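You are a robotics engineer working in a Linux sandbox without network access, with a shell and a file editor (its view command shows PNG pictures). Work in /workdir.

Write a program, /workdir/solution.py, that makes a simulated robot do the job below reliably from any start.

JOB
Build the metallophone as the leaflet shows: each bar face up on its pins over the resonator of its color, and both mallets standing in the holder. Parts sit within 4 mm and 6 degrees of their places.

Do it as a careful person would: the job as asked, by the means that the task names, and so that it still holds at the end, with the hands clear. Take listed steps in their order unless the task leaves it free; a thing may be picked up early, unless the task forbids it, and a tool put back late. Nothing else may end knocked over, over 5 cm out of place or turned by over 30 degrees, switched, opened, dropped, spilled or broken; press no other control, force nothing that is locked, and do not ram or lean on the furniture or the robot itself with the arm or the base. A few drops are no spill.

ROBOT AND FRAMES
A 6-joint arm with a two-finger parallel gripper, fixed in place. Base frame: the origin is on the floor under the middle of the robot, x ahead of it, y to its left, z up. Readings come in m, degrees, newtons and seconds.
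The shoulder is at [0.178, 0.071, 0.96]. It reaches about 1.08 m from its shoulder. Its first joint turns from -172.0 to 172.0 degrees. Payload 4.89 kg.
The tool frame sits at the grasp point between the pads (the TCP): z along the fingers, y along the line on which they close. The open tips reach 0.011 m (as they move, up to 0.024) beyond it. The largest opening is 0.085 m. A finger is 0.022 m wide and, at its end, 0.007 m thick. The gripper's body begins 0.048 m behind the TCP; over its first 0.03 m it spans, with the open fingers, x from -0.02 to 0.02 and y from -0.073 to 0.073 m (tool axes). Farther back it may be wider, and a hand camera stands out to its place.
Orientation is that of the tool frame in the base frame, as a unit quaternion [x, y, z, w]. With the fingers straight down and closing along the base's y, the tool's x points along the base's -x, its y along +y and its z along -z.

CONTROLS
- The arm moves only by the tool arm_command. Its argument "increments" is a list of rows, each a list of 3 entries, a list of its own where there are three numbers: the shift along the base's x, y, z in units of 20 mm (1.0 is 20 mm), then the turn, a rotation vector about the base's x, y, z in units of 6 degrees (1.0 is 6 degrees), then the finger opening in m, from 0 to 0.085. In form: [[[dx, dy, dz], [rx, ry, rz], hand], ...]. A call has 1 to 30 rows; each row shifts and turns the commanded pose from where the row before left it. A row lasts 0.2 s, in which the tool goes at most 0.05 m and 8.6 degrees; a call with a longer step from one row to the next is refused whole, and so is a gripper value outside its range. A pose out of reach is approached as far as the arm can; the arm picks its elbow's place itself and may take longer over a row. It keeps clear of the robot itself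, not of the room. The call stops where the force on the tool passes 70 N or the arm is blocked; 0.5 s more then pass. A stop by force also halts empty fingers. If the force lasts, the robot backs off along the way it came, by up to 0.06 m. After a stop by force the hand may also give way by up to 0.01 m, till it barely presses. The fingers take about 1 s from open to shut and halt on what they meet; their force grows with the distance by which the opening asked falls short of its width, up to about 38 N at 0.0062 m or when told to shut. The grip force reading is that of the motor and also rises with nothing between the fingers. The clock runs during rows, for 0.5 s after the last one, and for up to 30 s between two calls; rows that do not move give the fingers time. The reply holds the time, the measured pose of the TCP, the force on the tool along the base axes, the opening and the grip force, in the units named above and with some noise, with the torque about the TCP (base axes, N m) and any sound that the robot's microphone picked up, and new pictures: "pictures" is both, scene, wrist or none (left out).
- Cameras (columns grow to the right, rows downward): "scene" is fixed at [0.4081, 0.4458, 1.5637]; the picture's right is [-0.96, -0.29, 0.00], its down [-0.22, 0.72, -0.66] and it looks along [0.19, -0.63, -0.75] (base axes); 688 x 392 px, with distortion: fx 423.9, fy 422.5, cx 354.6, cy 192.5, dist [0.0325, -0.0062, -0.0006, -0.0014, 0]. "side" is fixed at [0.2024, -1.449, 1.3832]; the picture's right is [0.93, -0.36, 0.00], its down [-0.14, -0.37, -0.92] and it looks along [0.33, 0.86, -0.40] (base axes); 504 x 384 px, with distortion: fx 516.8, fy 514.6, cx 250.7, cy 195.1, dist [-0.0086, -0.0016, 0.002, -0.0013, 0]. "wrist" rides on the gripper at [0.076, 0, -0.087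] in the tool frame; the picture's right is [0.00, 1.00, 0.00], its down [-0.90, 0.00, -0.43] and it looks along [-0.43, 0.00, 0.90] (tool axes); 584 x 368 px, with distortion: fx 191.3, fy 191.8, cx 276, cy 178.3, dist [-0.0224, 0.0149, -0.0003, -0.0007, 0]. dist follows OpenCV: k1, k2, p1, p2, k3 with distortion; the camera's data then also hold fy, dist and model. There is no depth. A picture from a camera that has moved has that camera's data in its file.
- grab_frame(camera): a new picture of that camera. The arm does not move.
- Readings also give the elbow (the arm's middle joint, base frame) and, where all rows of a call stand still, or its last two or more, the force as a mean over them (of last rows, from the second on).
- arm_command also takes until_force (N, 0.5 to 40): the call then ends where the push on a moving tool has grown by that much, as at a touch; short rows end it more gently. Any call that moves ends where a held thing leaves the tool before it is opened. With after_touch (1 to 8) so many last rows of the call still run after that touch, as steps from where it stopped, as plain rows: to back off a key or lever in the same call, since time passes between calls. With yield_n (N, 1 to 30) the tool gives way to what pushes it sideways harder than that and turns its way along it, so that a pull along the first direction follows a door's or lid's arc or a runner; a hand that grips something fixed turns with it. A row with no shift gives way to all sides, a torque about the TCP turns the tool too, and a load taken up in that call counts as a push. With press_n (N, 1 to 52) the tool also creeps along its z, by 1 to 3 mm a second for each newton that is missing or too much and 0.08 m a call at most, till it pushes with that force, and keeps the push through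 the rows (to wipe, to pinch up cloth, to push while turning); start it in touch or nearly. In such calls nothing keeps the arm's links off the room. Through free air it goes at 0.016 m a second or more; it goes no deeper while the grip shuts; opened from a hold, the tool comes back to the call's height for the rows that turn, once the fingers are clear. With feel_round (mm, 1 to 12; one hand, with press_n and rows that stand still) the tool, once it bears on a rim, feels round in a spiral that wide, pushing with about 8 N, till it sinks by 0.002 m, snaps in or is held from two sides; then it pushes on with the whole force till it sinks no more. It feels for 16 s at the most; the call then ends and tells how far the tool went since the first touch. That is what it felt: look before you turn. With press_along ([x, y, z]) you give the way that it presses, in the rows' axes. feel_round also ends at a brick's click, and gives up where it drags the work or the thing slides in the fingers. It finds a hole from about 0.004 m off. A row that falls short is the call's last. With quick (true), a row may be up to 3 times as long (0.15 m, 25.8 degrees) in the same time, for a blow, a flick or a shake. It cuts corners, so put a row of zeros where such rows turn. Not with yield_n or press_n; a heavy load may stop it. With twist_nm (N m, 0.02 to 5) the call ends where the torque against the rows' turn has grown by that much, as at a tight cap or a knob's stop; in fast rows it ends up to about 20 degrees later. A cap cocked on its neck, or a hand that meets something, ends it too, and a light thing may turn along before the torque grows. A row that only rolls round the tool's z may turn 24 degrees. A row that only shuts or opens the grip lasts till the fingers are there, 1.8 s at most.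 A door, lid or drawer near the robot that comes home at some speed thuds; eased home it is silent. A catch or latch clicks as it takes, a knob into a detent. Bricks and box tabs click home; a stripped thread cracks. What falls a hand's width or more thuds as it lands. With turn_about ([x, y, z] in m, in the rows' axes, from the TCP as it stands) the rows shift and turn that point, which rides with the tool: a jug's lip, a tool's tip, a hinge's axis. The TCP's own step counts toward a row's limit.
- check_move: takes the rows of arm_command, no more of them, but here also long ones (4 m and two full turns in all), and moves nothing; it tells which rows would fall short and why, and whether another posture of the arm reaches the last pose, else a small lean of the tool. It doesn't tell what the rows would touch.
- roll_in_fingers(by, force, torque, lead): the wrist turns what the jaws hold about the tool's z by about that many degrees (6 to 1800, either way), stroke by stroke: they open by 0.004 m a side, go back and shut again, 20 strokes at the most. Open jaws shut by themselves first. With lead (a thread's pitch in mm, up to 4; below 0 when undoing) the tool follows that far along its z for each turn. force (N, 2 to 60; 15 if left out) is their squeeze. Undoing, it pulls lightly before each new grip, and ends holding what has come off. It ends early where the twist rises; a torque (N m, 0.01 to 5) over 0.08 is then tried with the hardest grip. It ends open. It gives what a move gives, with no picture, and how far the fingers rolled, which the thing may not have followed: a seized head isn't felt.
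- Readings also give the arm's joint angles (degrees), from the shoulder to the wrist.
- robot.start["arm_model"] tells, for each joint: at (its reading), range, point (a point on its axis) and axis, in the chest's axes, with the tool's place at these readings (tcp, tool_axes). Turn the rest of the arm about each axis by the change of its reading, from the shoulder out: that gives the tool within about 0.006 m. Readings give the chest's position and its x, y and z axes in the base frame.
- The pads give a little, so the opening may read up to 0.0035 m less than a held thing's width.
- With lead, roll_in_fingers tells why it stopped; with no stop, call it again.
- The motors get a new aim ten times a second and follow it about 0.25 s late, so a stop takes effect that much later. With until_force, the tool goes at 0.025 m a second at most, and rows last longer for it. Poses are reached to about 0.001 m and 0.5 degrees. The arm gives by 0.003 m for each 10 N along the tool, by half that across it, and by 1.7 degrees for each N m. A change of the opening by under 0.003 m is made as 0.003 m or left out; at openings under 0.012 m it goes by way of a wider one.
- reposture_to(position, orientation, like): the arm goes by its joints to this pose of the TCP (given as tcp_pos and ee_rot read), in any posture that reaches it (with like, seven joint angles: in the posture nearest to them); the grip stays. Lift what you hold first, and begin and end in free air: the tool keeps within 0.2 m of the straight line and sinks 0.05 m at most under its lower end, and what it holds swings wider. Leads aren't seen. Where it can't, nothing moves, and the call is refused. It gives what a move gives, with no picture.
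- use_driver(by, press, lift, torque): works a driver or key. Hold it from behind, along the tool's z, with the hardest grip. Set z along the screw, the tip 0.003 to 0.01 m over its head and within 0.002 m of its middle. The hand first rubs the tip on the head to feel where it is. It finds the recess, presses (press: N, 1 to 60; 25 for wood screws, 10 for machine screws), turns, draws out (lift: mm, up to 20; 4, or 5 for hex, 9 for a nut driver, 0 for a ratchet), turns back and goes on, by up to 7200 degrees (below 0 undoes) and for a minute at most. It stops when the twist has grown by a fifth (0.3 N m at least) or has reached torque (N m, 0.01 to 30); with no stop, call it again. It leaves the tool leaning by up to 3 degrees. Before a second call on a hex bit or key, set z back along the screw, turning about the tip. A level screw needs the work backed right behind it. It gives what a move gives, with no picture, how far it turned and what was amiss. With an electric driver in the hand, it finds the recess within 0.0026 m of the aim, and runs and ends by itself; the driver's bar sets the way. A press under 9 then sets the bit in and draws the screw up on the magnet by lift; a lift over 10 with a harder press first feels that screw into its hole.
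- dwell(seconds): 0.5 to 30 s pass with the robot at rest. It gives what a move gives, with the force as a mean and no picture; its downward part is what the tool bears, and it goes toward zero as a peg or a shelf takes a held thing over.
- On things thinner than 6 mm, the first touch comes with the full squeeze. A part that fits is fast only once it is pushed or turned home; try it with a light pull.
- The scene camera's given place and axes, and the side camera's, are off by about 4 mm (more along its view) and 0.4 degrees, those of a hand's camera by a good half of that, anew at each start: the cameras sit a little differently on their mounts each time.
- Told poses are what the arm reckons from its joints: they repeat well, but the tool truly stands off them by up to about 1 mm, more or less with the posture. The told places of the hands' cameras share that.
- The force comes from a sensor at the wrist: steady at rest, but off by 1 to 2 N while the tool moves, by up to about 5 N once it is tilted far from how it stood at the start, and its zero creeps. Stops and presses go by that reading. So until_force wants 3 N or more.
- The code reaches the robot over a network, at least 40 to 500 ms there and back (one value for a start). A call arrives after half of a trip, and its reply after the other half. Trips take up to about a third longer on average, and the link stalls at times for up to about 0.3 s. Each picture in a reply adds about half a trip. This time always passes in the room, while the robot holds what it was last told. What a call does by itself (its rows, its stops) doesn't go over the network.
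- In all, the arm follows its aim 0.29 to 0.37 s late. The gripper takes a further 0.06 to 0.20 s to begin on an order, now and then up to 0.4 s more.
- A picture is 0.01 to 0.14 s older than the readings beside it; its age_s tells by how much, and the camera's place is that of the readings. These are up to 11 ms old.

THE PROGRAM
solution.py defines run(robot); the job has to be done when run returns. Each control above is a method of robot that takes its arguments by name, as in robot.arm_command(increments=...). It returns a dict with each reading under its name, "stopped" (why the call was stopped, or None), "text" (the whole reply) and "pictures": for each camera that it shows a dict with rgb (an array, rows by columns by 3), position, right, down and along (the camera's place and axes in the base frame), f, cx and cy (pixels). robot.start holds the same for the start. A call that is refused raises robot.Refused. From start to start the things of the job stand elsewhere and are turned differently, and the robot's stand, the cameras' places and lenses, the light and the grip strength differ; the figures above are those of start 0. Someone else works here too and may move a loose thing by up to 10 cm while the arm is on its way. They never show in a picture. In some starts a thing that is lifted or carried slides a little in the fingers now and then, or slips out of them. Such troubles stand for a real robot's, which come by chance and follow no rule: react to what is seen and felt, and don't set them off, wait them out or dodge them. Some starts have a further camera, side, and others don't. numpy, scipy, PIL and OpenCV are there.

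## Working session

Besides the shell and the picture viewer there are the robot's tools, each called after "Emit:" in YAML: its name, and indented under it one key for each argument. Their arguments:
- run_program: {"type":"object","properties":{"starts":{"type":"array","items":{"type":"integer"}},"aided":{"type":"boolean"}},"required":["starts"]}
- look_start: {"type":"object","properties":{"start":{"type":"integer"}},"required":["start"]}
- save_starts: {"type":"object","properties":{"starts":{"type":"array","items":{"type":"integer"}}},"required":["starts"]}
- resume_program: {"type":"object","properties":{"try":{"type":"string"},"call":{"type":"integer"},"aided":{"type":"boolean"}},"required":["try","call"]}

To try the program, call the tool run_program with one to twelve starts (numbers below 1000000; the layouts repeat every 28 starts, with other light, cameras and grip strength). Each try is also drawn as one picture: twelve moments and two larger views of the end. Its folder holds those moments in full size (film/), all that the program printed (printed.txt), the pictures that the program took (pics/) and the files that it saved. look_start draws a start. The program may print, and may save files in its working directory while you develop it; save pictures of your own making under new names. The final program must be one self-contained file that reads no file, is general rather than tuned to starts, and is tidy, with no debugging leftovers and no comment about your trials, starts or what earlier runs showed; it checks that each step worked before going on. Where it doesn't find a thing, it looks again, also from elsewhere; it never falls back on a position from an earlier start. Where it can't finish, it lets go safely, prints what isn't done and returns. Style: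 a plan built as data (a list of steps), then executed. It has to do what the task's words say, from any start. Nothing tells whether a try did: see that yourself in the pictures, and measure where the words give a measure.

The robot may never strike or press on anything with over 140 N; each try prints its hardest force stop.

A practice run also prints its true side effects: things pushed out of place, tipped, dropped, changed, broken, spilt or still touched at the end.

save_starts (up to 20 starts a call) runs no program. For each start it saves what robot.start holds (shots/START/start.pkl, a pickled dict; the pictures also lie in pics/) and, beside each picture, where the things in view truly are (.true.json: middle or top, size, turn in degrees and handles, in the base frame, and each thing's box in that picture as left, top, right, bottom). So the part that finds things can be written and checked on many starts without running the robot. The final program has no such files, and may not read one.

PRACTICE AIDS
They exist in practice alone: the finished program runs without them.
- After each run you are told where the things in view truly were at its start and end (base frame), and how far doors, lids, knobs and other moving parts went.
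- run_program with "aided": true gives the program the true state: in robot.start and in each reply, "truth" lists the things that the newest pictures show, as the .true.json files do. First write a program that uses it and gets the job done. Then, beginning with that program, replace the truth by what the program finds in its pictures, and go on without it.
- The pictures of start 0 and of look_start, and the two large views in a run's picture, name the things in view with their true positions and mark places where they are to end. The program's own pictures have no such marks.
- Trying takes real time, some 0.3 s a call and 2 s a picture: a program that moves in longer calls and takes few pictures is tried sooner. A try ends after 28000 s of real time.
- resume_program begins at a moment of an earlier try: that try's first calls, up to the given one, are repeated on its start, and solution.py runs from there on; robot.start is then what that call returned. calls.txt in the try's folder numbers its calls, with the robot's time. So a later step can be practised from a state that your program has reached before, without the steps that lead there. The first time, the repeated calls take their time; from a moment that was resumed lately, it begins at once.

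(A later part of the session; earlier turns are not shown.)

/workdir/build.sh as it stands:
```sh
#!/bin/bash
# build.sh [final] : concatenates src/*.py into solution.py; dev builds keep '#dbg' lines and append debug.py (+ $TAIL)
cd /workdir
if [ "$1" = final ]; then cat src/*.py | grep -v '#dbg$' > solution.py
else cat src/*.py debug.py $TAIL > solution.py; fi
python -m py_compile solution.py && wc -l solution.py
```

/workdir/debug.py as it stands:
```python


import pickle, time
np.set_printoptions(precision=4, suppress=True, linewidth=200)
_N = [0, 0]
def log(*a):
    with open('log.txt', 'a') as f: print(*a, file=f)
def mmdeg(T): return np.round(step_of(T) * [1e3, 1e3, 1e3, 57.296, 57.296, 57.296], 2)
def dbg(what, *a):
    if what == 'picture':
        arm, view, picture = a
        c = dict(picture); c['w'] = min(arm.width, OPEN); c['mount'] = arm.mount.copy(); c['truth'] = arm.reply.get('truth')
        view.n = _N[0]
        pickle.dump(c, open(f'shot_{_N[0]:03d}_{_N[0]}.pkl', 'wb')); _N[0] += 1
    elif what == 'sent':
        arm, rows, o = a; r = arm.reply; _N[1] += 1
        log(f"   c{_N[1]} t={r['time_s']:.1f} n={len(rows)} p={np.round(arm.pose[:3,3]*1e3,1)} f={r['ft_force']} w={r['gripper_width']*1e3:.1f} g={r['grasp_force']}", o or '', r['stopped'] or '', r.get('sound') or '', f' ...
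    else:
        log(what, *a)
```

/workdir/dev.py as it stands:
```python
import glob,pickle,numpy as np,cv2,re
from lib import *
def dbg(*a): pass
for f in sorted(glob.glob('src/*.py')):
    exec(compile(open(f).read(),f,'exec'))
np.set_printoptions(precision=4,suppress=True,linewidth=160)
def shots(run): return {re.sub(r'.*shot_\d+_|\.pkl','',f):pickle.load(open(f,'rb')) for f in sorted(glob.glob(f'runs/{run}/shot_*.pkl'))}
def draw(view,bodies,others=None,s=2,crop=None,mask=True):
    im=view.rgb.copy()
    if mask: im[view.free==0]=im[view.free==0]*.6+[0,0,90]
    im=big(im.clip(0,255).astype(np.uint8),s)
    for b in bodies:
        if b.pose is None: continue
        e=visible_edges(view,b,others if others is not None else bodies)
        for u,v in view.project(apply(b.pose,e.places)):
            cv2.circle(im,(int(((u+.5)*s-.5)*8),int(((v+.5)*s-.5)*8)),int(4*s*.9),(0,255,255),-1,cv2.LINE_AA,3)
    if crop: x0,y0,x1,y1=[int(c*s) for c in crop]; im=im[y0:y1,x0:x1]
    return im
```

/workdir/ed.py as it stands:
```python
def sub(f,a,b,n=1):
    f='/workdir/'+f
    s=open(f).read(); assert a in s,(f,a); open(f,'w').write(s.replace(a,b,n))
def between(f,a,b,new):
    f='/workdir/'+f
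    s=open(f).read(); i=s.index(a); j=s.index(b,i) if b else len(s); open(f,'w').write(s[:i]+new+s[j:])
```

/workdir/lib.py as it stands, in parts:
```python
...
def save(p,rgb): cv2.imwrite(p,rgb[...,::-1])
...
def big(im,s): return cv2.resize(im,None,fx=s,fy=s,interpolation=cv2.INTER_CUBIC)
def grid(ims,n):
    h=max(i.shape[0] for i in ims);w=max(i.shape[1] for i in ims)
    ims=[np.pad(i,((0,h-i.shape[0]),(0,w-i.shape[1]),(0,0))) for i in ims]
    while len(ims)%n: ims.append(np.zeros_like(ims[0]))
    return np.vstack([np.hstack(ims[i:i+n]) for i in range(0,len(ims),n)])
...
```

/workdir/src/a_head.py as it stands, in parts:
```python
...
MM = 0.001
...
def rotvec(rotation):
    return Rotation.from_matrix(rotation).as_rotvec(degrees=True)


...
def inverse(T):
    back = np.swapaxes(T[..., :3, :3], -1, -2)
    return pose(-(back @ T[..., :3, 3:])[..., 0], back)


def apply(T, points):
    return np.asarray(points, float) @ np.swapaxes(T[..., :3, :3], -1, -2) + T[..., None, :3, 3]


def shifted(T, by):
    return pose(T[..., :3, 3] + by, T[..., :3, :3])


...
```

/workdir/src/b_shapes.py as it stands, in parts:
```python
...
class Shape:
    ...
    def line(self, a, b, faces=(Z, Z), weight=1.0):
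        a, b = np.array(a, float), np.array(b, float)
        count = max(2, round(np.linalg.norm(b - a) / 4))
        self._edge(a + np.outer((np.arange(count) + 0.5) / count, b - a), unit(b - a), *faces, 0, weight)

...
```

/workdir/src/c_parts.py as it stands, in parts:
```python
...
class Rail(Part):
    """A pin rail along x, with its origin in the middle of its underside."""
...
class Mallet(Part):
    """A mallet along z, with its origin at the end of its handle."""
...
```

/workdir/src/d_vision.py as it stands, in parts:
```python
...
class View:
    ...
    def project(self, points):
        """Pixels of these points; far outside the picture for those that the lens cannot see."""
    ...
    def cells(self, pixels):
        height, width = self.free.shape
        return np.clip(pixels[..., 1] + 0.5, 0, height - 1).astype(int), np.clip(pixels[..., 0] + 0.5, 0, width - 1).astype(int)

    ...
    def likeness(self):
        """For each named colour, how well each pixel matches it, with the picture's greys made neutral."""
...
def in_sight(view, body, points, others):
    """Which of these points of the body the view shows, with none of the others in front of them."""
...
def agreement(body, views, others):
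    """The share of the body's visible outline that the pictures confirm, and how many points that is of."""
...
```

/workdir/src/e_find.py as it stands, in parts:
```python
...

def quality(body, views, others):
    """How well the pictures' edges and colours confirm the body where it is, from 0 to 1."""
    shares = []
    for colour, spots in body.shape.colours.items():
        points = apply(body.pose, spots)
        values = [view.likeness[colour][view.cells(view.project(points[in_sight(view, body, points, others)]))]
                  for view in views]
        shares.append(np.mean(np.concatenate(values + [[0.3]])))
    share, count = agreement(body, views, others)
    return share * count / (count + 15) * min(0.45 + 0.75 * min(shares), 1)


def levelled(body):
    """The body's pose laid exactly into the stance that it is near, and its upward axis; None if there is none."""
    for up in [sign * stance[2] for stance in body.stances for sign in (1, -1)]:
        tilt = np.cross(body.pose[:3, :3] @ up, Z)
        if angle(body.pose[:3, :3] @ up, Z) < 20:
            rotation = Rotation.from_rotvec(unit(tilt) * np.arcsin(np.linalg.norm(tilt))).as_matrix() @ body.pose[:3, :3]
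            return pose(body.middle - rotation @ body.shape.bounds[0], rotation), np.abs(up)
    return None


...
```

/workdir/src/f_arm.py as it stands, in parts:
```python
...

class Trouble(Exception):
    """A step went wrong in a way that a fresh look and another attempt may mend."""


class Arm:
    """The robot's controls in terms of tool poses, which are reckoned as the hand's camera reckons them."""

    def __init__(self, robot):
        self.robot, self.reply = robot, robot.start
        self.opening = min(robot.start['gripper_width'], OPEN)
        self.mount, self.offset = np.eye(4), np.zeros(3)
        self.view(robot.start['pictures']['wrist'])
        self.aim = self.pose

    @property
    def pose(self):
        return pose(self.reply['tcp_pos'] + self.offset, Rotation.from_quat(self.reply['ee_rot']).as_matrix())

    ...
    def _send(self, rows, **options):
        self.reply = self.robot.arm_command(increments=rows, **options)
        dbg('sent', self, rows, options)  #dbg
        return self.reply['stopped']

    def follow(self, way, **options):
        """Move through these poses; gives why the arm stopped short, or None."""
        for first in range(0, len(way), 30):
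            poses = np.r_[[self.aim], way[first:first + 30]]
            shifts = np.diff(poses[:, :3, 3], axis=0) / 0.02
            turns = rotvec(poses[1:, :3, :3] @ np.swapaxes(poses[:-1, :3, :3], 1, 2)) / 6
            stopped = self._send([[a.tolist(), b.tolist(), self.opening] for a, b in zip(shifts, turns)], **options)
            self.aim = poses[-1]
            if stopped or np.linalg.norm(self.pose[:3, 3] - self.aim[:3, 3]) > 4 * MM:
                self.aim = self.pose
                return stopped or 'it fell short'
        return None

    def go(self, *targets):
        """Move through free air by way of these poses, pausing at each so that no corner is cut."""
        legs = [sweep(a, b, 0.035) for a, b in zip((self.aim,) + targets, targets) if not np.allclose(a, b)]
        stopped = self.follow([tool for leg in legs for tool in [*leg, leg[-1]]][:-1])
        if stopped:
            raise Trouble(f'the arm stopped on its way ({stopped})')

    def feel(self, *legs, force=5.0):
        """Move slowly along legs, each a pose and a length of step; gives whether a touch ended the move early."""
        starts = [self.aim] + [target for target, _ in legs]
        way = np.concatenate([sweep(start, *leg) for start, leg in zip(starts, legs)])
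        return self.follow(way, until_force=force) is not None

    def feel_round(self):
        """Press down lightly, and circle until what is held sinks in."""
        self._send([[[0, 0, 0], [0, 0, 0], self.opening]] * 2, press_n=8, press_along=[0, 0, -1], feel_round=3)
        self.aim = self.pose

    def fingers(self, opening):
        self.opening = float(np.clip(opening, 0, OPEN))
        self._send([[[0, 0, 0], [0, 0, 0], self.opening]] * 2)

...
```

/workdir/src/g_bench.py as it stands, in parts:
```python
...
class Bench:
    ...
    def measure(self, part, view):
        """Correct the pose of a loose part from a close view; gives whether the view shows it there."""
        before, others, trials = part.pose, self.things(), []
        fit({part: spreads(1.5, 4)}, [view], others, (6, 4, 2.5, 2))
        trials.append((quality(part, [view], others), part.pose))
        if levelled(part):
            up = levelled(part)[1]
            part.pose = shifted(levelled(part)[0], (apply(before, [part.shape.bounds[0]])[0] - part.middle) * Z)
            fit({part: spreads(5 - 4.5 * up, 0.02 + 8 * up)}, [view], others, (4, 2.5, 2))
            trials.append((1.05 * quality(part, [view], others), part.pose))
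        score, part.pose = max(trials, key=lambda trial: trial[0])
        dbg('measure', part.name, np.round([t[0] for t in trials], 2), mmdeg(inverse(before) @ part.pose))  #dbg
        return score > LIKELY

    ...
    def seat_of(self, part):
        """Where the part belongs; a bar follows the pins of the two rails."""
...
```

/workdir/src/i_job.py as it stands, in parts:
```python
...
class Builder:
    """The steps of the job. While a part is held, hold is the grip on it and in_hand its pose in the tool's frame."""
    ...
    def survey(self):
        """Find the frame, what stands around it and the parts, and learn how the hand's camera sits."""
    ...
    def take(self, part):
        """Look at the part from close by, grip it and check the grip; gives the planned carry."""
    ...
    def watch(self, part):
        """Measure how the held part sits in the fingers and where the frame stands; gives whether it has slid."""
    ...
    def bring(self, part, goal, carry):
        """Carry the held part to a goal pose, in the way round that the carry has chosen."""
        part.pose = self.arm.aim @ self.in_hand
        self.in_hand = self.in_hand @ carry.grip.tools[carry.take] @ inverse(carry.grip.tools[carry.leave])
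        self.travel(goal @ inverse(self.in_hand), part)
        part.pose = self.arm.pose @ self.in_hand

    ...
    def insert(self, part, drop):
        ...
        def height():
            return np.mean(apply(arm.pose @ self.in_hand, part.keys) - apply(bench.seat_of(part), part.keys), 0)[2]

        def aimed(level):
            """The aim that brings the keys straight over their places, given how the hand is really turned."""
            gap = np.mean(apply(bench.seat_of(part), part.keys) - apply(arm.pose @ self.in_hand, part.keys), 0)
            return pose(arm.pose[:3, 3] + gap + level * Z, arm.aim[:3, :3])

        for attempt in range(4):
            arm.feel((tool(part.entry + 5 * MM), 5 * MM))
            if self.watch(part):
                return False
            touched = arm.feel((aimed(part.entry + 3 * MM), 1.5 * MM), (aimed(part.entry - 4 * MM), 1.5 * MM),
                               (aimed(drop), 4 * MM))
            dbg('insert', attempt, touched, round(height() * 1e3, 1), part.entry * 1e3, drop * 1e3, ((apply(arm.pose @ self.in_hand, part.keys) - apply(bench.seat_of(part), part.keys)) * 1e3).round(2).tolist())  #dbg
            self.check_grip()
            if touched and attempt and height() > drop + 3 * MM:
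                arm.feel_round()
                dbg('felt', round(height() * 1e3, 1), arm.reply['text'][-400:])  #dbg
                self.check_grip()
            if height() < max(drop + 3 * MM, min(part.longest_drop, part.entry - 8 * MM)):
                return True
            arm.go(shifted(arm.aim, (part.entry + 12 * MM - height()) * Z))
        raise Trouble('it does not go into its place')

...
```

```bash
cd /workdir
cat > /tmp/e2.py <<'EOF'
from ed import *
between('src/f_arm.py', '    def follow', '    def go(self', '''    def follow(self, way, **options):
        """Move through these poses; gives why the arm stopped short, or None."""
        for first in range(0, len(way), 30):
            poses = np.r_[[self.aim], way[first:first + 30]]
            shifts = np.diff(poses[:, :3, 3], axis=0)
            turns = rotvec(poses[1:, :3, :3] @ np.swapaxes(poses[:-1, :3, :3], 1, 2))
            stopped = self._send([[(a / 0.02).tolist(), (b / 6).tolist(), self.opening] for a, b in zip(shifts, turns)], **options)
            here = self.pose[:3, 3]
            if stopped or np.linalg.norm(here - poses[-1, :3, 3]) > 6 * MM:
                self.aim, self.doubt = self.pose, LANDING ** 2
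                if 'until_force' in options:
                    self.aim[:3, :3] = poses[np.linalg.norm(poses[:, :3, 3] - here, axis=1).argmin(), :3, :3]
                return stopped or 'it fell short'
            self.doubt += DRIFT ** 2 * np.linalg.norm(shifts, axis=1).sum()
            trust = self.doubt / (self.doubt + LANDING ** 2)
            dbg('   off', ((here - poses[-1, :3, 3]) * 1e3).round(1), rotvec(self.pose[:3, :3] @ poses[-1, :3, :3].T).round(2))  #dbg
            self.aim, self.doubt = shifted(poses[-1], trust * (here - poses[-1, :3, 3])), (1 - trust) * self.doubt
        return None

''')
sub('src/f_arm.py', '''class Trouble(Exception):''', '''LANDING, DRIFT = 0.3 * MM, 0.8 * MM  # how far a move ends from its aim, and how far the aim strays in a metre of moves


class Trouble(Exception):''')
sub('src/f_arm.py', '''    """The robot's controls in terms of tool poses, which are reckoned as the hand's camera reckons them."""
''', '''    """The robot's controls in terms of tool poses, which are reckoned as the hand's camera reckons them.

    The robot takes only steps, so aim keeps an estimate of its commanded pose, with doubt as its variance.
    """
''')
sub('src/f_arm.py', "        self.aim = self.pose\n\n    @property", "        self.aim, self.doubt = self.pose, LANDING ** 2\n\n    @property")
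between('src/e_find.py', 'def quality', 'def levelled', '''def support(body, views, others):
    """How well the pictures' edges confirm the body where it is, from 0 to 1."""
    share, count = agreement(body, views, others)
    return share * count / (count + 15)


def quality(body, views, others):
    """The same, counting its colours too."""
    shares = []
    for colour, spots in body.shape.colours.items():
        points = apply(body.pose, spots)
        values = [view.likeness[colour][view.cells(view.project(points[in_sight(view, body, points, others)]))]
                  for view in views]
        shares.append(np.mean(np.concatenate(values + [[0.3]])))
    return support(body, views, others) * min(0.45 + 0.75 * min(shares), 1)


''')
for f in ('src/g_bench.py','src/i_job.py'):
    s=open('/workdir/'+f).read().replace('quality(','support('); open('/workdir/'+f,'w').write(s)
EOF
python - < /tmp/e2.py
cat > v/t3.py <<'EOF'
def run(robot):
    parts = [*map(Tube, range(8)), Rail(1), Rail(-1), *map(Bar, range(8)), Mallet(1), Mallet(-1)]
    B = Builder(robot, parts); B.survey(); arm,bench=B.arm,B.bench
    part=parts[0]; carry=B.take(part)
    B.bring(part, shifted(bench.seat_of(part), (part.entry + 0.025) * Z), carry); B.watch(part)
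    tool=lambda h,d=0*X: shifted(bench.seat_of(part), h*Z+d) @ inverse(B.in_hand)
    err=lambda: (apply(arm.pose @ B.in_hand, part.keys) - apply(bench.seat_of(part), part.keys))[0]*1e3-[0,0,part.entry*1e3]
    for axis in (X,-X,Y,-Y):
        arm.feel((tool(part.entry+5*MM),5*MM)); B.watch(part)
        for d in (0,.7,1.2,1.7,2.3,3):
            R=arm.aim[:3,:3]; gap=-(err()*MM+part.entry*Z); base=arm.pose[:3,3]+gap+axis*d*MM
            arm.feel((pose(base+(part.entry+3*MM)*Z,R),2*MM)); e0=err()
            t=arm.feel((pose(base+(part.entry-14*MM)*Z,R),1.5*MM),force=4)
            log('PROBE',axis,d,t,e0.round(1),err().round(1),arm.reply['ft_force'])
            arm.go(pose(base+(part.entry+7*MM)*Z,R))
    B.watch(part)
EOF
TAIL=v/t3.py ./build.sh
```

```text
1535 solution.py
```

Emit:
run_program:
  starts: [3]
  aided: true

```text
start 3: the program ran to its end; ended at 208 s after 111 calls; force stops 0; side effects: chime tube0 is still touched; picture: runs/010_start3/film.png
truly, at the start (base frame, m): pin rail middle [0.66, -0.12, 0.765], turned -90.0 degrees; pin rail middle [0.715, -0.12, 0.765], turned -90.0 degrees; low c tone bar middle [0.818, 0.21, 0.76], turned -90.0 degrees; red resonator middle [0.828, -0.416, 0.788], turned -90.0 degrees; d tone bar middle [0.65, 0.21, 0.76], turned -90.0 degrees; orange resonator middle [0.768, -0.476, 0.784], turned -90.0 degrees; e tone bar middle [0.93, 0.21, 0.76], turned -90.0 degrees; yellow resonator middle [0.828, -0.536, 0.78], turned -90.0 degrees; f tone bar middle [0.706, 0.21, 0.76], turned -90.0 degrees; green resonator middle [0.768, -0.356, 0.778], turned -90.0 degrees; g tone bar middle [0.65, -0.45, 0.76], turned -90.0 degrees; blue resonator middle [0.768, -0.536, 0.775], turned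 -90.0 degrees; a tone bar middle [0.874, 0.21, 0.76], turned -90.0 degrees; purple resonator middle [0.828, -0.476, 0.772], turned -90.0 degrees; b tone bar middle [0.762, 0.21, 0.76], turned -90.0 degrees; pink resonator middle [0.768, -0.416, 0.769], turned -90.0 degrees
truly, at the end (base frame, m): pin rail middle [0.66, -0.12, 0.765], turned -90.0 degrees; pin rail middle [0.715, -0.12, 0.765], turned -90.0 degrees; low c tone bar middle [0.818, 0.21, 0.76], turned -90.0 degrees; red resonator middle [0.848, 0.034, 0.872], turned -50.0 degrees; d tone bar middle [0.65, 0.21, 0.76], turned -90.0 degrees; orange resonator middle [0.768, -0.476, 0.784], turned -90.0 degrees; e tone bar middle [0.93, 0.21, 0.76], turned -90.0 degrees; yellow resonator middle [0.828, -0.536, 0.78], turned -90.0 degrees; f tone bar middle [0.706, 0.21, 0.76], turned -90.0 degrees; green resonator middle [0.768, -0.356, 0.778], turned -90.0 degrees; g tone bar middle [0.65, -0.45, 0.76], turned -90.0 degrees; blue resonator middle [0.768, -0.536, 0.775], turned -90.0 degrees; a tone bar middle [0.874, 0.21, 0.76], turned -90.0 degrees; purple resonator middle [0.828, -0.476, 0.772], turned -90.0 degrees; b tone bar middle [0.762, 0.21, 0.76], turned -90.0 degrees; pink resonator middle [0.768, -0.416, 0.769], turned -90.0 degrees
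```

```bash
cd /workdir && grep -E '^(PROBE|watch|register|calib|measure)' runs/010_start3/log.txt | cut -c1-160; grep '   off' runs/010_start3/log.txt | head -22
```

```text
calibrated [ 0.75 -1.78  3.74 -0.28 -0.15 -0.02] [ 0.8487 -0.1012  0.7491]
calibrated [ 0.64 -1.37  3.41 -0.27 -0.09 -0.03] [ 0.8487 -0.1011  0.7496]
measure red resonator [0.74 0.77] [ 0.    0.17 -0.09  0.   -0.   -4.7 ]
register [ 0.18  0.05 -0.09 -0.01  0.04 -0.02] [  0.79 343.38]
watch [0.78 0.67 0.67 0.66 0.65 0.65] [-0.15  0.24  0.38  0.22 -0.54  0.01] keys [[0.55, -0.42, 92.0]]
register [-0.31 -0.18  0.07 -0.01  0.07 -0.02] [  0.8  343.25]
watch [0.74 0.65 0.55 0.63 0.58 0.58] [ 0.32  0.18 -0.25  0.19 -0.46 -0.  ] keys [[0.49, -0.33, 71.74]]
PROBE [1. 0. 0.] 0 True [-0.2  0.1  2.7] [ 0.6 -0.2 -4.1] [0.9, 0.0, 1.0]
PROBE [1. 0. 0.] 0.7 False [ 0.7 -0.   2.9] [  0.7  -0.  -13.7] [0.0, -0.1, -0.4]
PROBE [1. 0. 0.] 1.2 False [ 1.2 -0.3  3.4] [  1.4  -0.3 -13.5] [0.3, 0.0, -0.3]
PROBE [1. 0. 0.] 1.7 True [1.4 0.4 2.4] [ 1.1  0.3 -3.8] [0.7, 0.1, 0.3]
PROBE [1. 0. 0.] 2.3 True [ 2.2 -0.3  2.5] [ 1.9 -0.4 -1.9] [0.2, 0.0, -0.3]
PROBE [1. 0. 0.] 3 True [ 3.3 -0.1  3. ] [ 3.1 -0.2 -1.2] [0.2, -0.2, -0.3]
register [ 0.18  0.11  0.17 -0.01  0.05  0.  ] [  0.8  342.46]
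watch [0.74 0.65 0.62 0.64 0.62 0.62] [-0.11  0.06 -0.1   0.11  0.46  0.  ] keys [[-0.82, -0.6, 72.4]]
PROBE [-1. -0. -0.] 0 False [0.1 0.3 3.1] [  0.5   0.2 -14.1] [0.6, 0.1, -0.7]
PROBE [-1. -0. -0.] 0.7 False [0.1 0.4 2.8] [  0.    0.2 -14.1] [0.7, -0.3, 0.0]
PROBE [-1. -0. -0.] 1.2 True [-1.3 -0.4  2.9] [-0.4 -0.3 -3.9] [1.2, 0.1, 1.0]
PROBE [-1. -0. -0.] 1.7 True [-2.2 -0.4  3.4] [-1.7 -0.3 -1.7] [0.6, 0.0, -0.6]
PROBE [-1. -0. -0.] 2.3 True [-2.9  0.1  3.2] [-2.  -0.  -3.6] [1.3, 0.0, 0.8]
PROBE [-1. -0. -0.] 3 True [-3.2  0.2  3.3] [-2.6 -0.5 -3.7] [0.2, 0.1, 0.8]
register [-0.04  0.17  0.22 -0.02  0.08 -0.01] [  0.81 342.05]
watch [0.63 0.62 0.64 0.64 0.63 0.55] [ 0.44 -0.05  0.37 -0.29 -2.05  0.36] keys [[2.43, 0.42, 71.45]]
PROBE [0. 1. 0.] 0 True [-0.  -0.1  3.1] [ 0.5  0.2 -3.8] [0.6, -0.1, 0.3]
PROBE [0. 1. 0.] 0.7 True [-0.3  0.7  2.7] [ 0.4  0.  -3.7] [1.2, -0.4, 0.1]
PROBE [0. 1. 0.] 1.2 True [-0.1  1.9  2.7] [ 0.5  0.6 -2.7] [0.1, -0.4, -0.8]
PROBE [0. 1. 0.] 1.7 True [-0.4  2.2  3.2] [ 0.4  0.5 -2. ] [0.4, -1.3, -0.9]
PROBE [0. 1. 0.] 2.3 True [0.2 2.4 3.5] [ 0.4  0.9 -2. ] [0.7, -0.6, 0.6]
PROBE [0. 1. 0.] 3 True [-0.1  3.3  2.8] [-0.2  3.4  0.2] [0.3, 0.1, 0.3]
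register [0.05 0.02 0.19 0.01 0.07 0.01] [  0.81 335.06]
watch [0.74 0.63 0.65 0.61 0.64 0.58] [ 0.2  -0.22 -0.11 -0.13 -0.41  0.01] keys [[0.86, 0.72, 71.74]]
PROBE [-0. -1. -0.] 0 False [ 0.5 -0.3  3.3] [  0.7  -0.4 -13.9] [0.2, 0.1, -0.1]
PROBE [-0. -1. -0.] 0.7 False [ 0.  -1.2  2.3] [  0.6  -0.7 -13.9] [0.1, -0.2, -0.6]
PROBE [-0. -1. -0.] 1.2 False [ 0.1 -1.4  3. ] [  0.6  -1.  -12.9] [1.7, 2.0, 0.5]
PROBE [-0. -1. -0.] 1.7 True [ 0.4 -1.9  3.5] [ 0.4 -1.3 -4.6] [0.3, 0.2, 0.3]
PROBE [-0. -1. -0.] 2.3 False [ 0.1 -2.5  3.4] [  0.6  -1.3 -13.1] [0.8, 1.3, 0.6]
PROBE [-0. -1. -0.] 3 True [ 0.6 -3.3  2.9] [ 0.3 -1.7 -2.1] [0.4, 1.0, 0.0]
register [-0.04 -0.16  0.2   0.04  0.04  0.01] [  0.81 338.13]
watch [0.74 0.63 0.63 0.65 0.65 0.6 ] [ 0.16 -0.03 -0.   -0.21 -0.55  0.02] keys [[-0.22, -3.81, 74.25]]
   off [0.1 0.3 0.5] [0.11 0.23 0.  ]
   off [ 0.4 -1.2 -0.2] [-0.11  0.23  0.  ]
   off [ 0.5  0.8 -0.7] [0.07 0.42 0.25]
   off [-0.7  1.2 -0.1] [-0.11  0.04 -0.02]
   off [-0.2 -0.5 -0.7] [-0.11  0.11 -0.11]
   off [-0.2 -0.  -0. ] [ 0.01  0.05 -0.11]
   off [-0.1  0.6 -0.3] [ 0.03 -0.04  0.24]
   off [0.3 0.5 0.6] [-0.26  0.1  -0.06]
   off [ 0.7 -0.3  0.6] [ 0.17  0.19 -0.13]
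   off [-0.7  0.7  0.4] [ 0.2  -0.2   0.05]
   off [-0.1  1.   0.7] [ 0.13 -0.08  0.01]
   off [ 0.1  0.6 -0.8] [ 0.43  0.04 -0.18]
   off [0.  0.5 0.4] [ 0.16 -0.08  0.27]
   off [-0.4  0.5  0.7] [ 0.14 -0.06 -0.22]
   off [-0.1  0.3  0.7] [-0.1   0.11 -0.21]
   off [ 0.3  0.3 -0.5] [-0.29  0.05 -0.22]
   off [-0.2  0.1 -0.3] [-0.29  0.05 -0.22]
   off [-1.1 -0.5  0.1] [-0.29  0.05 -0.22]
   off [-0.  -0.  -0.1] [-0.29  0.05 -0.22]
   off [-0.  -0.   0.3] [-0.29  0.05 -0.22]
   off [-0.3  0.1  0.2] [-0.29  0.05 -0.22]
   off [-0.  -0.3  0.4] [-0.29  0.05 -0.22]
```

```bash
cd /workdir && cat > /tmp/e3.py <<'EOF'
from ed import *
sub('src/i_job.py','''(aimed(part.entry - 4 * MM), 1.5 * MM),
                               (aimed(drop), 4 * MM))''','''(aimed(part.entry - 6 * MM), 1.5 * MM),
                               (aimed(drop), 4 * MM), force=12)''')
between('src/i_job.py','            if touched and attempt','            if height() < max','')
between('src/f_arm.py','    def feel_round','    def fingers','')
EOF
python - < /tmp/e3.py; TAIL= ./build.sh
cat > show.sh <<'EOF'
#!/bin/bash
# show.sh run [pattern] : compact log
grep -E "${2:-^(STEP|carry|measure|watch|insert|verify|TROUBLE|check|inspect|calib)}" /workdir/runs/$1/log.txt | cut -c1-${W:-170}
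EOF
chmod +x show.sh
```

```text
1510 solution.py
```

Emit:
run_program:
  starts: [3]
  aided: true

```text
start 3: the program ran to its end; ended at 778 s after 341 calls; force stops 0; side effects: none; picture: runs/011_start3/film.png
truly, at the start (base frame, m): pin rail middle [0.66, -0.12, 0.765], turned -90.0 degrees; pin rail middle [0.715, -0.12, 0.765], turned -90.0 degrees; low c tone bar middle [0.818, 0.21, 0.76], turned -90.0 degrees; red resonator middle [0.828, -0.416, 0.788], turned -90.0 degrees; d tone bar middle [0.65, 0.21, 0.76], turned -90.0 degrees; orange resonator middle [0.768, -0.476, 0.784], turned -90.0 degrees; e tone bar middle [0.93, 0.21, 0.76], turned -90.0 degrees; yellow resonator middle [0.828, -0.536, 0.78], turned -90.0 degrees; f tone bar middle [0.706, 0.21, 0.76], turned -90.0 degrees; green resonator middle [0.768, -0.356, 0.778], turned -90.0 degrees; g tone bar middle [0.65, -0.45, 0.76], turned -90.0 degrees; blue resonator middle [0.768, -0.536, 0.775], turned -90.0 degrees; a tone bar middle [0.874, 0.21, 0.76], turned -90.0 degrees; purple resonator middle [0.828, -0.476, 0.772], turned -90.0 degrees; b tone bar middle [0.762, 0.21, 0.76], turned -90.0 degrees; pink resonator middle [0.768, -0.416, 0.769], turned -90.0 degrees
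truly, at the end (base frame, m): pin rail middle [0.66, -0.12, 0.765], turned -90.0 degrees; pin rail middle [0.715, -0.12, 0.765], turned -90.0 degrees; low c tone bar middle [0.818, 0.21, 0.76], turned -90.0 degrees; red resonator middle [0.849, 0.038, 0.798], turned -50.0 degrees; d tone bar middle [0.65, 0.21, 0.76], turned -90.0 degrees; orange resonator middle [0.85, -0.001, 0.802], turned -61.0 degrees; e tone bar middle [0.93, 0.21, 0.76], turned -90.0 degrees; yellow resonator middle [0.77, -0.22, 0.78], turned -140.0 degrees; f tone bar middle [0.706, 0.21, 0.76], turned -90.0 degrees; green resonator middle [0.768, -0.356, 0.778], turned -90.0 degrees; g tone bar middle [0.65, -0.45, 0.76], turned -90.0 degrees; blue resonator middle [0.768, -0.536, 0.775], turned -90.0 degrees; a tone bar middle [0.874, 0.21, 0.76], turned -90.0 degrees; purple resonator middle [0.828, -0.476, 0.772], turned -90.0 degrees; b tone bar middle [0.762, 0.21, 0.76], turned -90.0 degrees; pink resonator middle [0.768, -0.416, 0.769], turned -90.0 degrees
Could not fit the yellow resonator: something near it has been moved. Not done: fit the yellow resonator, fit the green resonator, fit the blue resonator, fit the purple resonator, fit the pink resonator, fit the white resonator, fit the far pin rail, fit the near pin rail, fit the low C bar, fit the D bar, fit the E bar, fit the F bar, fit the G bar, fit the A bar, fit the B bar, fit the high C bar, fit the far mallet, fit the near mallet, inspect the instrument.
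```

```bash
cd /workdir && ./show.sh 011_start3 '^(carry|insert|verify|TROUBLE|check|inspect)'
```

```text
carry red resonator 0.37 19 23 False 0.0045000000000000005 [ -1.68   0.    13.25   0.   175.     0.  ]
insert 0 False 3.5 66.9 4.500000000000001 [[0.47, -0.08, 3.51]]
verify red resonator 0.75 [-0.45  0.06 -0.13 -0.05 -0.56  0.  ] True
carry orange resonator 0.33 16 19 False 0.0045000000000000005 [  0.     0.    13.57   0.   180.     0.  ]
insert 0 True 53.1 57.9646050156938 4.500000000000001 [[0.22, -1.78, 53.06]]
insert 1 True 53.4 57.9646050156938 4.500000000000001 [[0.76, -0.71, 53.37]]
insert 2 True 53.3 57.9646050156938 4.500000000000001 [[-0.88, -0.62, 53.28]]
insert 3 True 53.5 57.9646050156938 4.500000000000001 [[0.69, -1.43, 53.47]]
TROUBLE orange resonator it does not go into its place
check E bar 0.41
check A bar 0.4
carry orange resonator 0.34 17 18 False 0.0045000000000000005 [  0.     0.    13.57   0.   180.     0.  ]
check blue resonator 0.14
check G bar 0.35
TROUBLE orange resonator something near it has been moved
check E bar 0.42
check A bar 0.42
check B bar 0.45
carry orange resonator 0.34 17 18 False 0.0045000000000000005 [  0.     0.    13.57   0.   180.     0.  ]
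check blue resonator 0.15
check G bar 0.34
TROUBLE orange resonator something near it has been moved
check E bar 0.45
check A bar 0.43
carry orange resonator 0.34 17 18 False 0.0045000000000000005 [  0.     0.    13.57   0.   180.     0.  ]
check blue resonator 0.16
check G bar 0.37
check far mallet 0.44
TROUBLE orange resonator something near it has been moved
check E bar 0.44
check A bar 0.43
carry orange resonator 0.34 17 18 False 0.0045000000000000005 [  0.     0.    13.57   0.   180.     0.  ]
check G bar 0.41
insert 0 False 4.5 57.9646050156938 4.500000000000001 [[0.35, -0.56, 4.51]]
verify orange resonator 0.71 [-0.19  0.37 -0.07  0.26 -0.06  0.02] True
carry yellow resonator 0.85 20 19 False 0.0045000000000000005 [ -4.87   0.    12.18   0.   165.     0.  ]
insert 0 True 45.8 50.004073078097775 4.500000000000001 [[0.74, -1.01, 45.82]]
insert 1 True 45.8 50.004073078097775 4.500000000000001 [[0.18, -1.23, 45.81]]
insert 2 True 45.3 50.004073078097775 4.500000000000001 [[0.54, -1.15, 45.25]]
insert 3 True 45.1 50.004073078097775 4.500000000000001 [[0.26, -1.43, 45.1]]
TROUBLE yellow resonator it does not go into its place
check E bar 0.45
carry yellow resonator 0.33 18 18 False 0.0045000000000000005 [  0.     0.    13.57   0.   180.     0.  ]
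check G bar 0.28
insert 0 True 45.3 50.004073078097775 4.500000000000001 [[-0.05, -1.43, 45.29]]
insert 1 True 45.1 50.004073078097775 4.500000000000001 [[0.9, -1.01, 45.14]]
insert 2 True 45.5 50.004073078097775 4.500000000000001 [[0.21, -1.0, 45.51]]
insert 3 True 45.0 50.004073078097775 4.500000000000001 [[0.08, -1.46, 44.99]]
TROUBLE yellow resonator it does not go into its place
check E bar 0.43
check A bar 0.43
carry yellow resonator 0.33 18 18 False 0.0045000000000000005 [  0.     0.    13.57   0.   180.     0.  ]
check blue resonator 0.11
TROUBLE yellow resonator something near it has been moved
check E bar 0.41
check A bar 0.44
carry yellow resonator 0.33 18 18 False 0.0045000000000000005 [  0.     0.    13.57   0.   180.     0.  ]
check blue resonator 0.11
TROUBLE yellow resonator something near it has been moved
check E bar 0.41
check A bar 0.44
carry yellow resonator 0.33 18 18 False 0.0045000000000000005 [  0.     0.    13.57   0.   180.     0.  ]
check blue resonator 0.11
TROUBLE yellow resonator something near it has been moved
check E bar 0.43
carry yellow resonator 0.33 18 18 False 0.0045000000000000005 [  0.     0.    13.57   0.   180.     0.  ]
check blue resonator 0.11
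TROUBLE yellow resonator something near it has been moved
```

```bash
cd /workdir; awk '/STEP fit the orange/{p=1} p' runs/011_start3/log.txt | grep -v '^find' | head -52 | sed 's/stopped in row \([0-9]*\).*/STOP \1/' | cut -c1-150
```

```text
STEP fit the orange resonator
carry orange resonator 0.33 16 19 False 0.0045000000000000005 [  0.     0.    13.57   0.   180.     0.  ]
   c37 t=108.0 n=15 p=[ 766.5 -475.5  880.9] f=[0.1, 0.7, -0.3] w=46.5 g=0.1    
   off [-0.1 -0.  -1.3] [-0.09 -0.07  0.07]
   c38 t=108.9 n=1 p=[ 766.5 -475.4  881. ] f=[0.5, 0.5, -0.2] w=46.5 g=0.0 {'pictures': 'wrist'}   pic17
measure orange resonator [0.78 0.8 ] [-0.14 -0.17 -0.1   0.    0.   -0.04]
   c39 t=112.1 n=12 p=[ 767.4 -475.5  832.2] f=[0.4, -0.1, 0.2] w=46.5 g=0.0 {'until_force': 5.0}   
   off [0.9 0.2 0.1] [ 0.07 -0.09  0.18]
   c40 t=113.8 n=2 p=[ 767.4 -475.5  832.5] f=[0.2, 0.0, 0.5] w=31.5 g=43.7    
   c41 t=118.0 n=18 p=[848.3  -0.9 933.7] f=[0.1, 0.0, -0.5] w=31.5 g=44.2    
   off [-0.2 -0.2  0.2] [ 0.24 -0.39 -0.18]
   c42 t=118.9 n=1 p=[848.2  -1.1 933.5] f=[0.1, 0.2, -0.1] w=31.5 g=43.9 {'pictures': 'wrist'}   pic18
register [-0.04  0.19  0.52 -0.02  0.02 -0.02] [  0.75 145.85]
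watch [0.81 0.7  0.68 0.71 0.61 0.7 ] [-0.    0.21 -0.21  0.68 -0.41  0.02] keys [[-1.07, -1.27, 82.16]]
   c43 t=121.0 n=5 p=[848.3  -0.5 912.7] f=[0.1, -0.1, 0.3] w=31.5 g=43.3 {'until_force': 5.0}   
   off [ 0.1 -0.  -1. ] [ 0.22  0.13 -0.18]
   c44 t=121.8 n=1 p=[848.3  -0.5 912.8] f=[0.3, 0.2, 0.0] w=31.5 g=43.4 {'pictures': 'wrist'}   pic19
register [ 0.03 -0.23  0.74 -0.07 -0.    0.01] [  0.75 147.12]
watch [0.81 0.67 0.7  0.65 0.71 0.71] [ 0.2   0.12 -0.1   0.13 -0.51  0.03] keys [[-0.04, -0.2, 62.45]]
   c45 t=124.9 n=19 p=[848.5  -2.  903.8] f=[0.7, -1.5, 0.9] w=31.5 g=43.8 {'until_force': 12} STOP 10
insert 0 True 53.1 57.9646050156938 4.500000000000001 [[0.22, -1.78, 53.06]]
   c46 t=125.8 n=1 p=[848.2  -0.8 920.2] f=[-0.1, -0.2, -0.4] w=31.5 g=43.5    
   off [-0.3  1.2 -0.5] [ 0.29  0.22 -0.18]
   c47 t=126.8 n=2 p=[847.8   0.6 913.8] f=[0.4, 0.2, -0.1] w=31.5 g=43.4 {'until_force': 5.0}   
   off [-0.3  1.4  0.1] [-0.18  0.24 -0.22]
   c48 t=127.7 n=1 p=[847.8   0.6 913.9] f=[0.3, 0.2, -0.3] w=31.5 g=43.7 {'pictures': 'wrist'}   pic20
register [-0.12  0.17  0.32 -0.02  0.    0.03] [  0.75 145.78]
watch [0.78 0.67 0.61 0.67 0.65 0.67] [ 0.11  0.01 -0.15 -0.   -0.15  0.02] keys [[-0.27, 1.06, 63.46]]
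   c49 t=130.8 n=20 p=[848.4  -0.5 903.6] f=[1.4, -1.9, 1.1] w=31.5 g=43.8 {'until_force': 12} STOP 11
insert 1 True 53.4 57.9646050156938 4.500000000000001 [[0.76, -0.71, 53.37]]
   c50 t=131.7 n=1 p=[847.9   0.7 920.2] f=[0.5, 0.3, -0.6] w=31.5 g=43.6    
   off [-0.5  1.2  0. ] [ 0.09  0.03 -0.22]
   c51 t=132.7 n=2 p=[848.6  -0.6 913.4] f=[0.5, -0.1, -0.3] w=31.5 g=43.4 {'until_force': 5.0}   
   off [0.6 0.2 0.2] [-0.09 -0.02 -0.27]
   c52 t=133.6 n=1 p=[848.6  -0.6 913.6] f=[0.4, 0.0, -0.2] w=31.5 g=43.6 {'pictures': 'wrist'}   pic21
register [-0.2  -0.06  0.52 -0.06 -0.01 -0.05] [  0.75 147.88]
watch [0.79 0.69 0.69 0.67 0.62 0.65] [ 0.25  0.01 -0.1   0.01 -0.59  0.03] keys [[0.27, -0.32, 63.08]]
   c53 t=136.7 n=20 p=[846.7  -0.7 903.5] f=[0.4, 0.1, -0.1] w=31.5 g=44.0 {'until_force': 12} STOP 11
insert 2 True 53.3 57.9646050156938 4.500000000000001 [[-0.88, -0.62, 53.28]]
   c54 t=137.6 n=1 p=[847.1  -0.8 919.5] f=[0.1, -0.1, -0.6] w=31.5 g=44.2    
   off [ 0.4 -0.1 -0.7] [0.11 0.24 0.21]
   c55 t=138.6 n=2 p=[848.   -1.1 913.2] f=[0.1, 0.2, -0.5] w=31.5 g=44.4 {'until_force': 5.0}   
   off [0.1 0.  0. ] [-0.06 -0.16  0.22]
   c56 t=139.5 n=1 p=[848.   -1.1 913.3] f=[0.0, 0.2, -0.4] w=31.5 g=43.8 {'pictures': 'wrist'}   pic22
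register [ 0.05 -0.14  0.62 -0.05 -0.01  0.02] [  0.76 144.81]
watch [0.8  0.68 0.61 0.65 0.68 0.65] [ 0.2  -0.02 -0.11 -0.08 -0.39  0.03] keys [[0.6, -0.29, 63.56]]
   c57 t=142.7 n=20 p=[848.   -1.9 903.7] f=[0.9, -0.9, 0.5] w=31.5 g=43.8 {'until_force': 12} STOP 11
insert 3 True 53.5 57.9646050156938 4.500000000000001 [[0.69, -1.43, 53.47]]
   c58 t=143.6 n=1 p=[847.7  -0.2 919.3] f=[0.3, 0.2, -0.6] w=31.5 g=43.4    
   off [-0.3  1.7 -0.9] [-0.15 -0.09  0.22]
TROUBLE orange resonator it does not go into its place
   c59 t=149.3 n=13 p=[ 768.2 -221.8  853.7] f=[0.2, 0.1, -0.5] w=31.5 g=43.8    
```

```bash
cd /workdir && export OMP_NUM_THREADS=1 && python -c "
from dev import *
S=shots('011_start3'); T=shots('007_start13'); U=shots('007_start18')
ims=[big(S['18']['rgb'][140:260,220:340],5),big(S['19']['rgb'][140:260,220:340],5),big(T['5']['rgb'][0:80,90:170],7.5),big(S['3']['rgb'][30:270,180:420],2.5),big(S['4']['rgb'][0:240,180:420],2.5),big(S['5']['rgb'][120:360,0:240],2.5)]
save('v/a.png',grid(ims,3))
"
```

```text
(no output)
```

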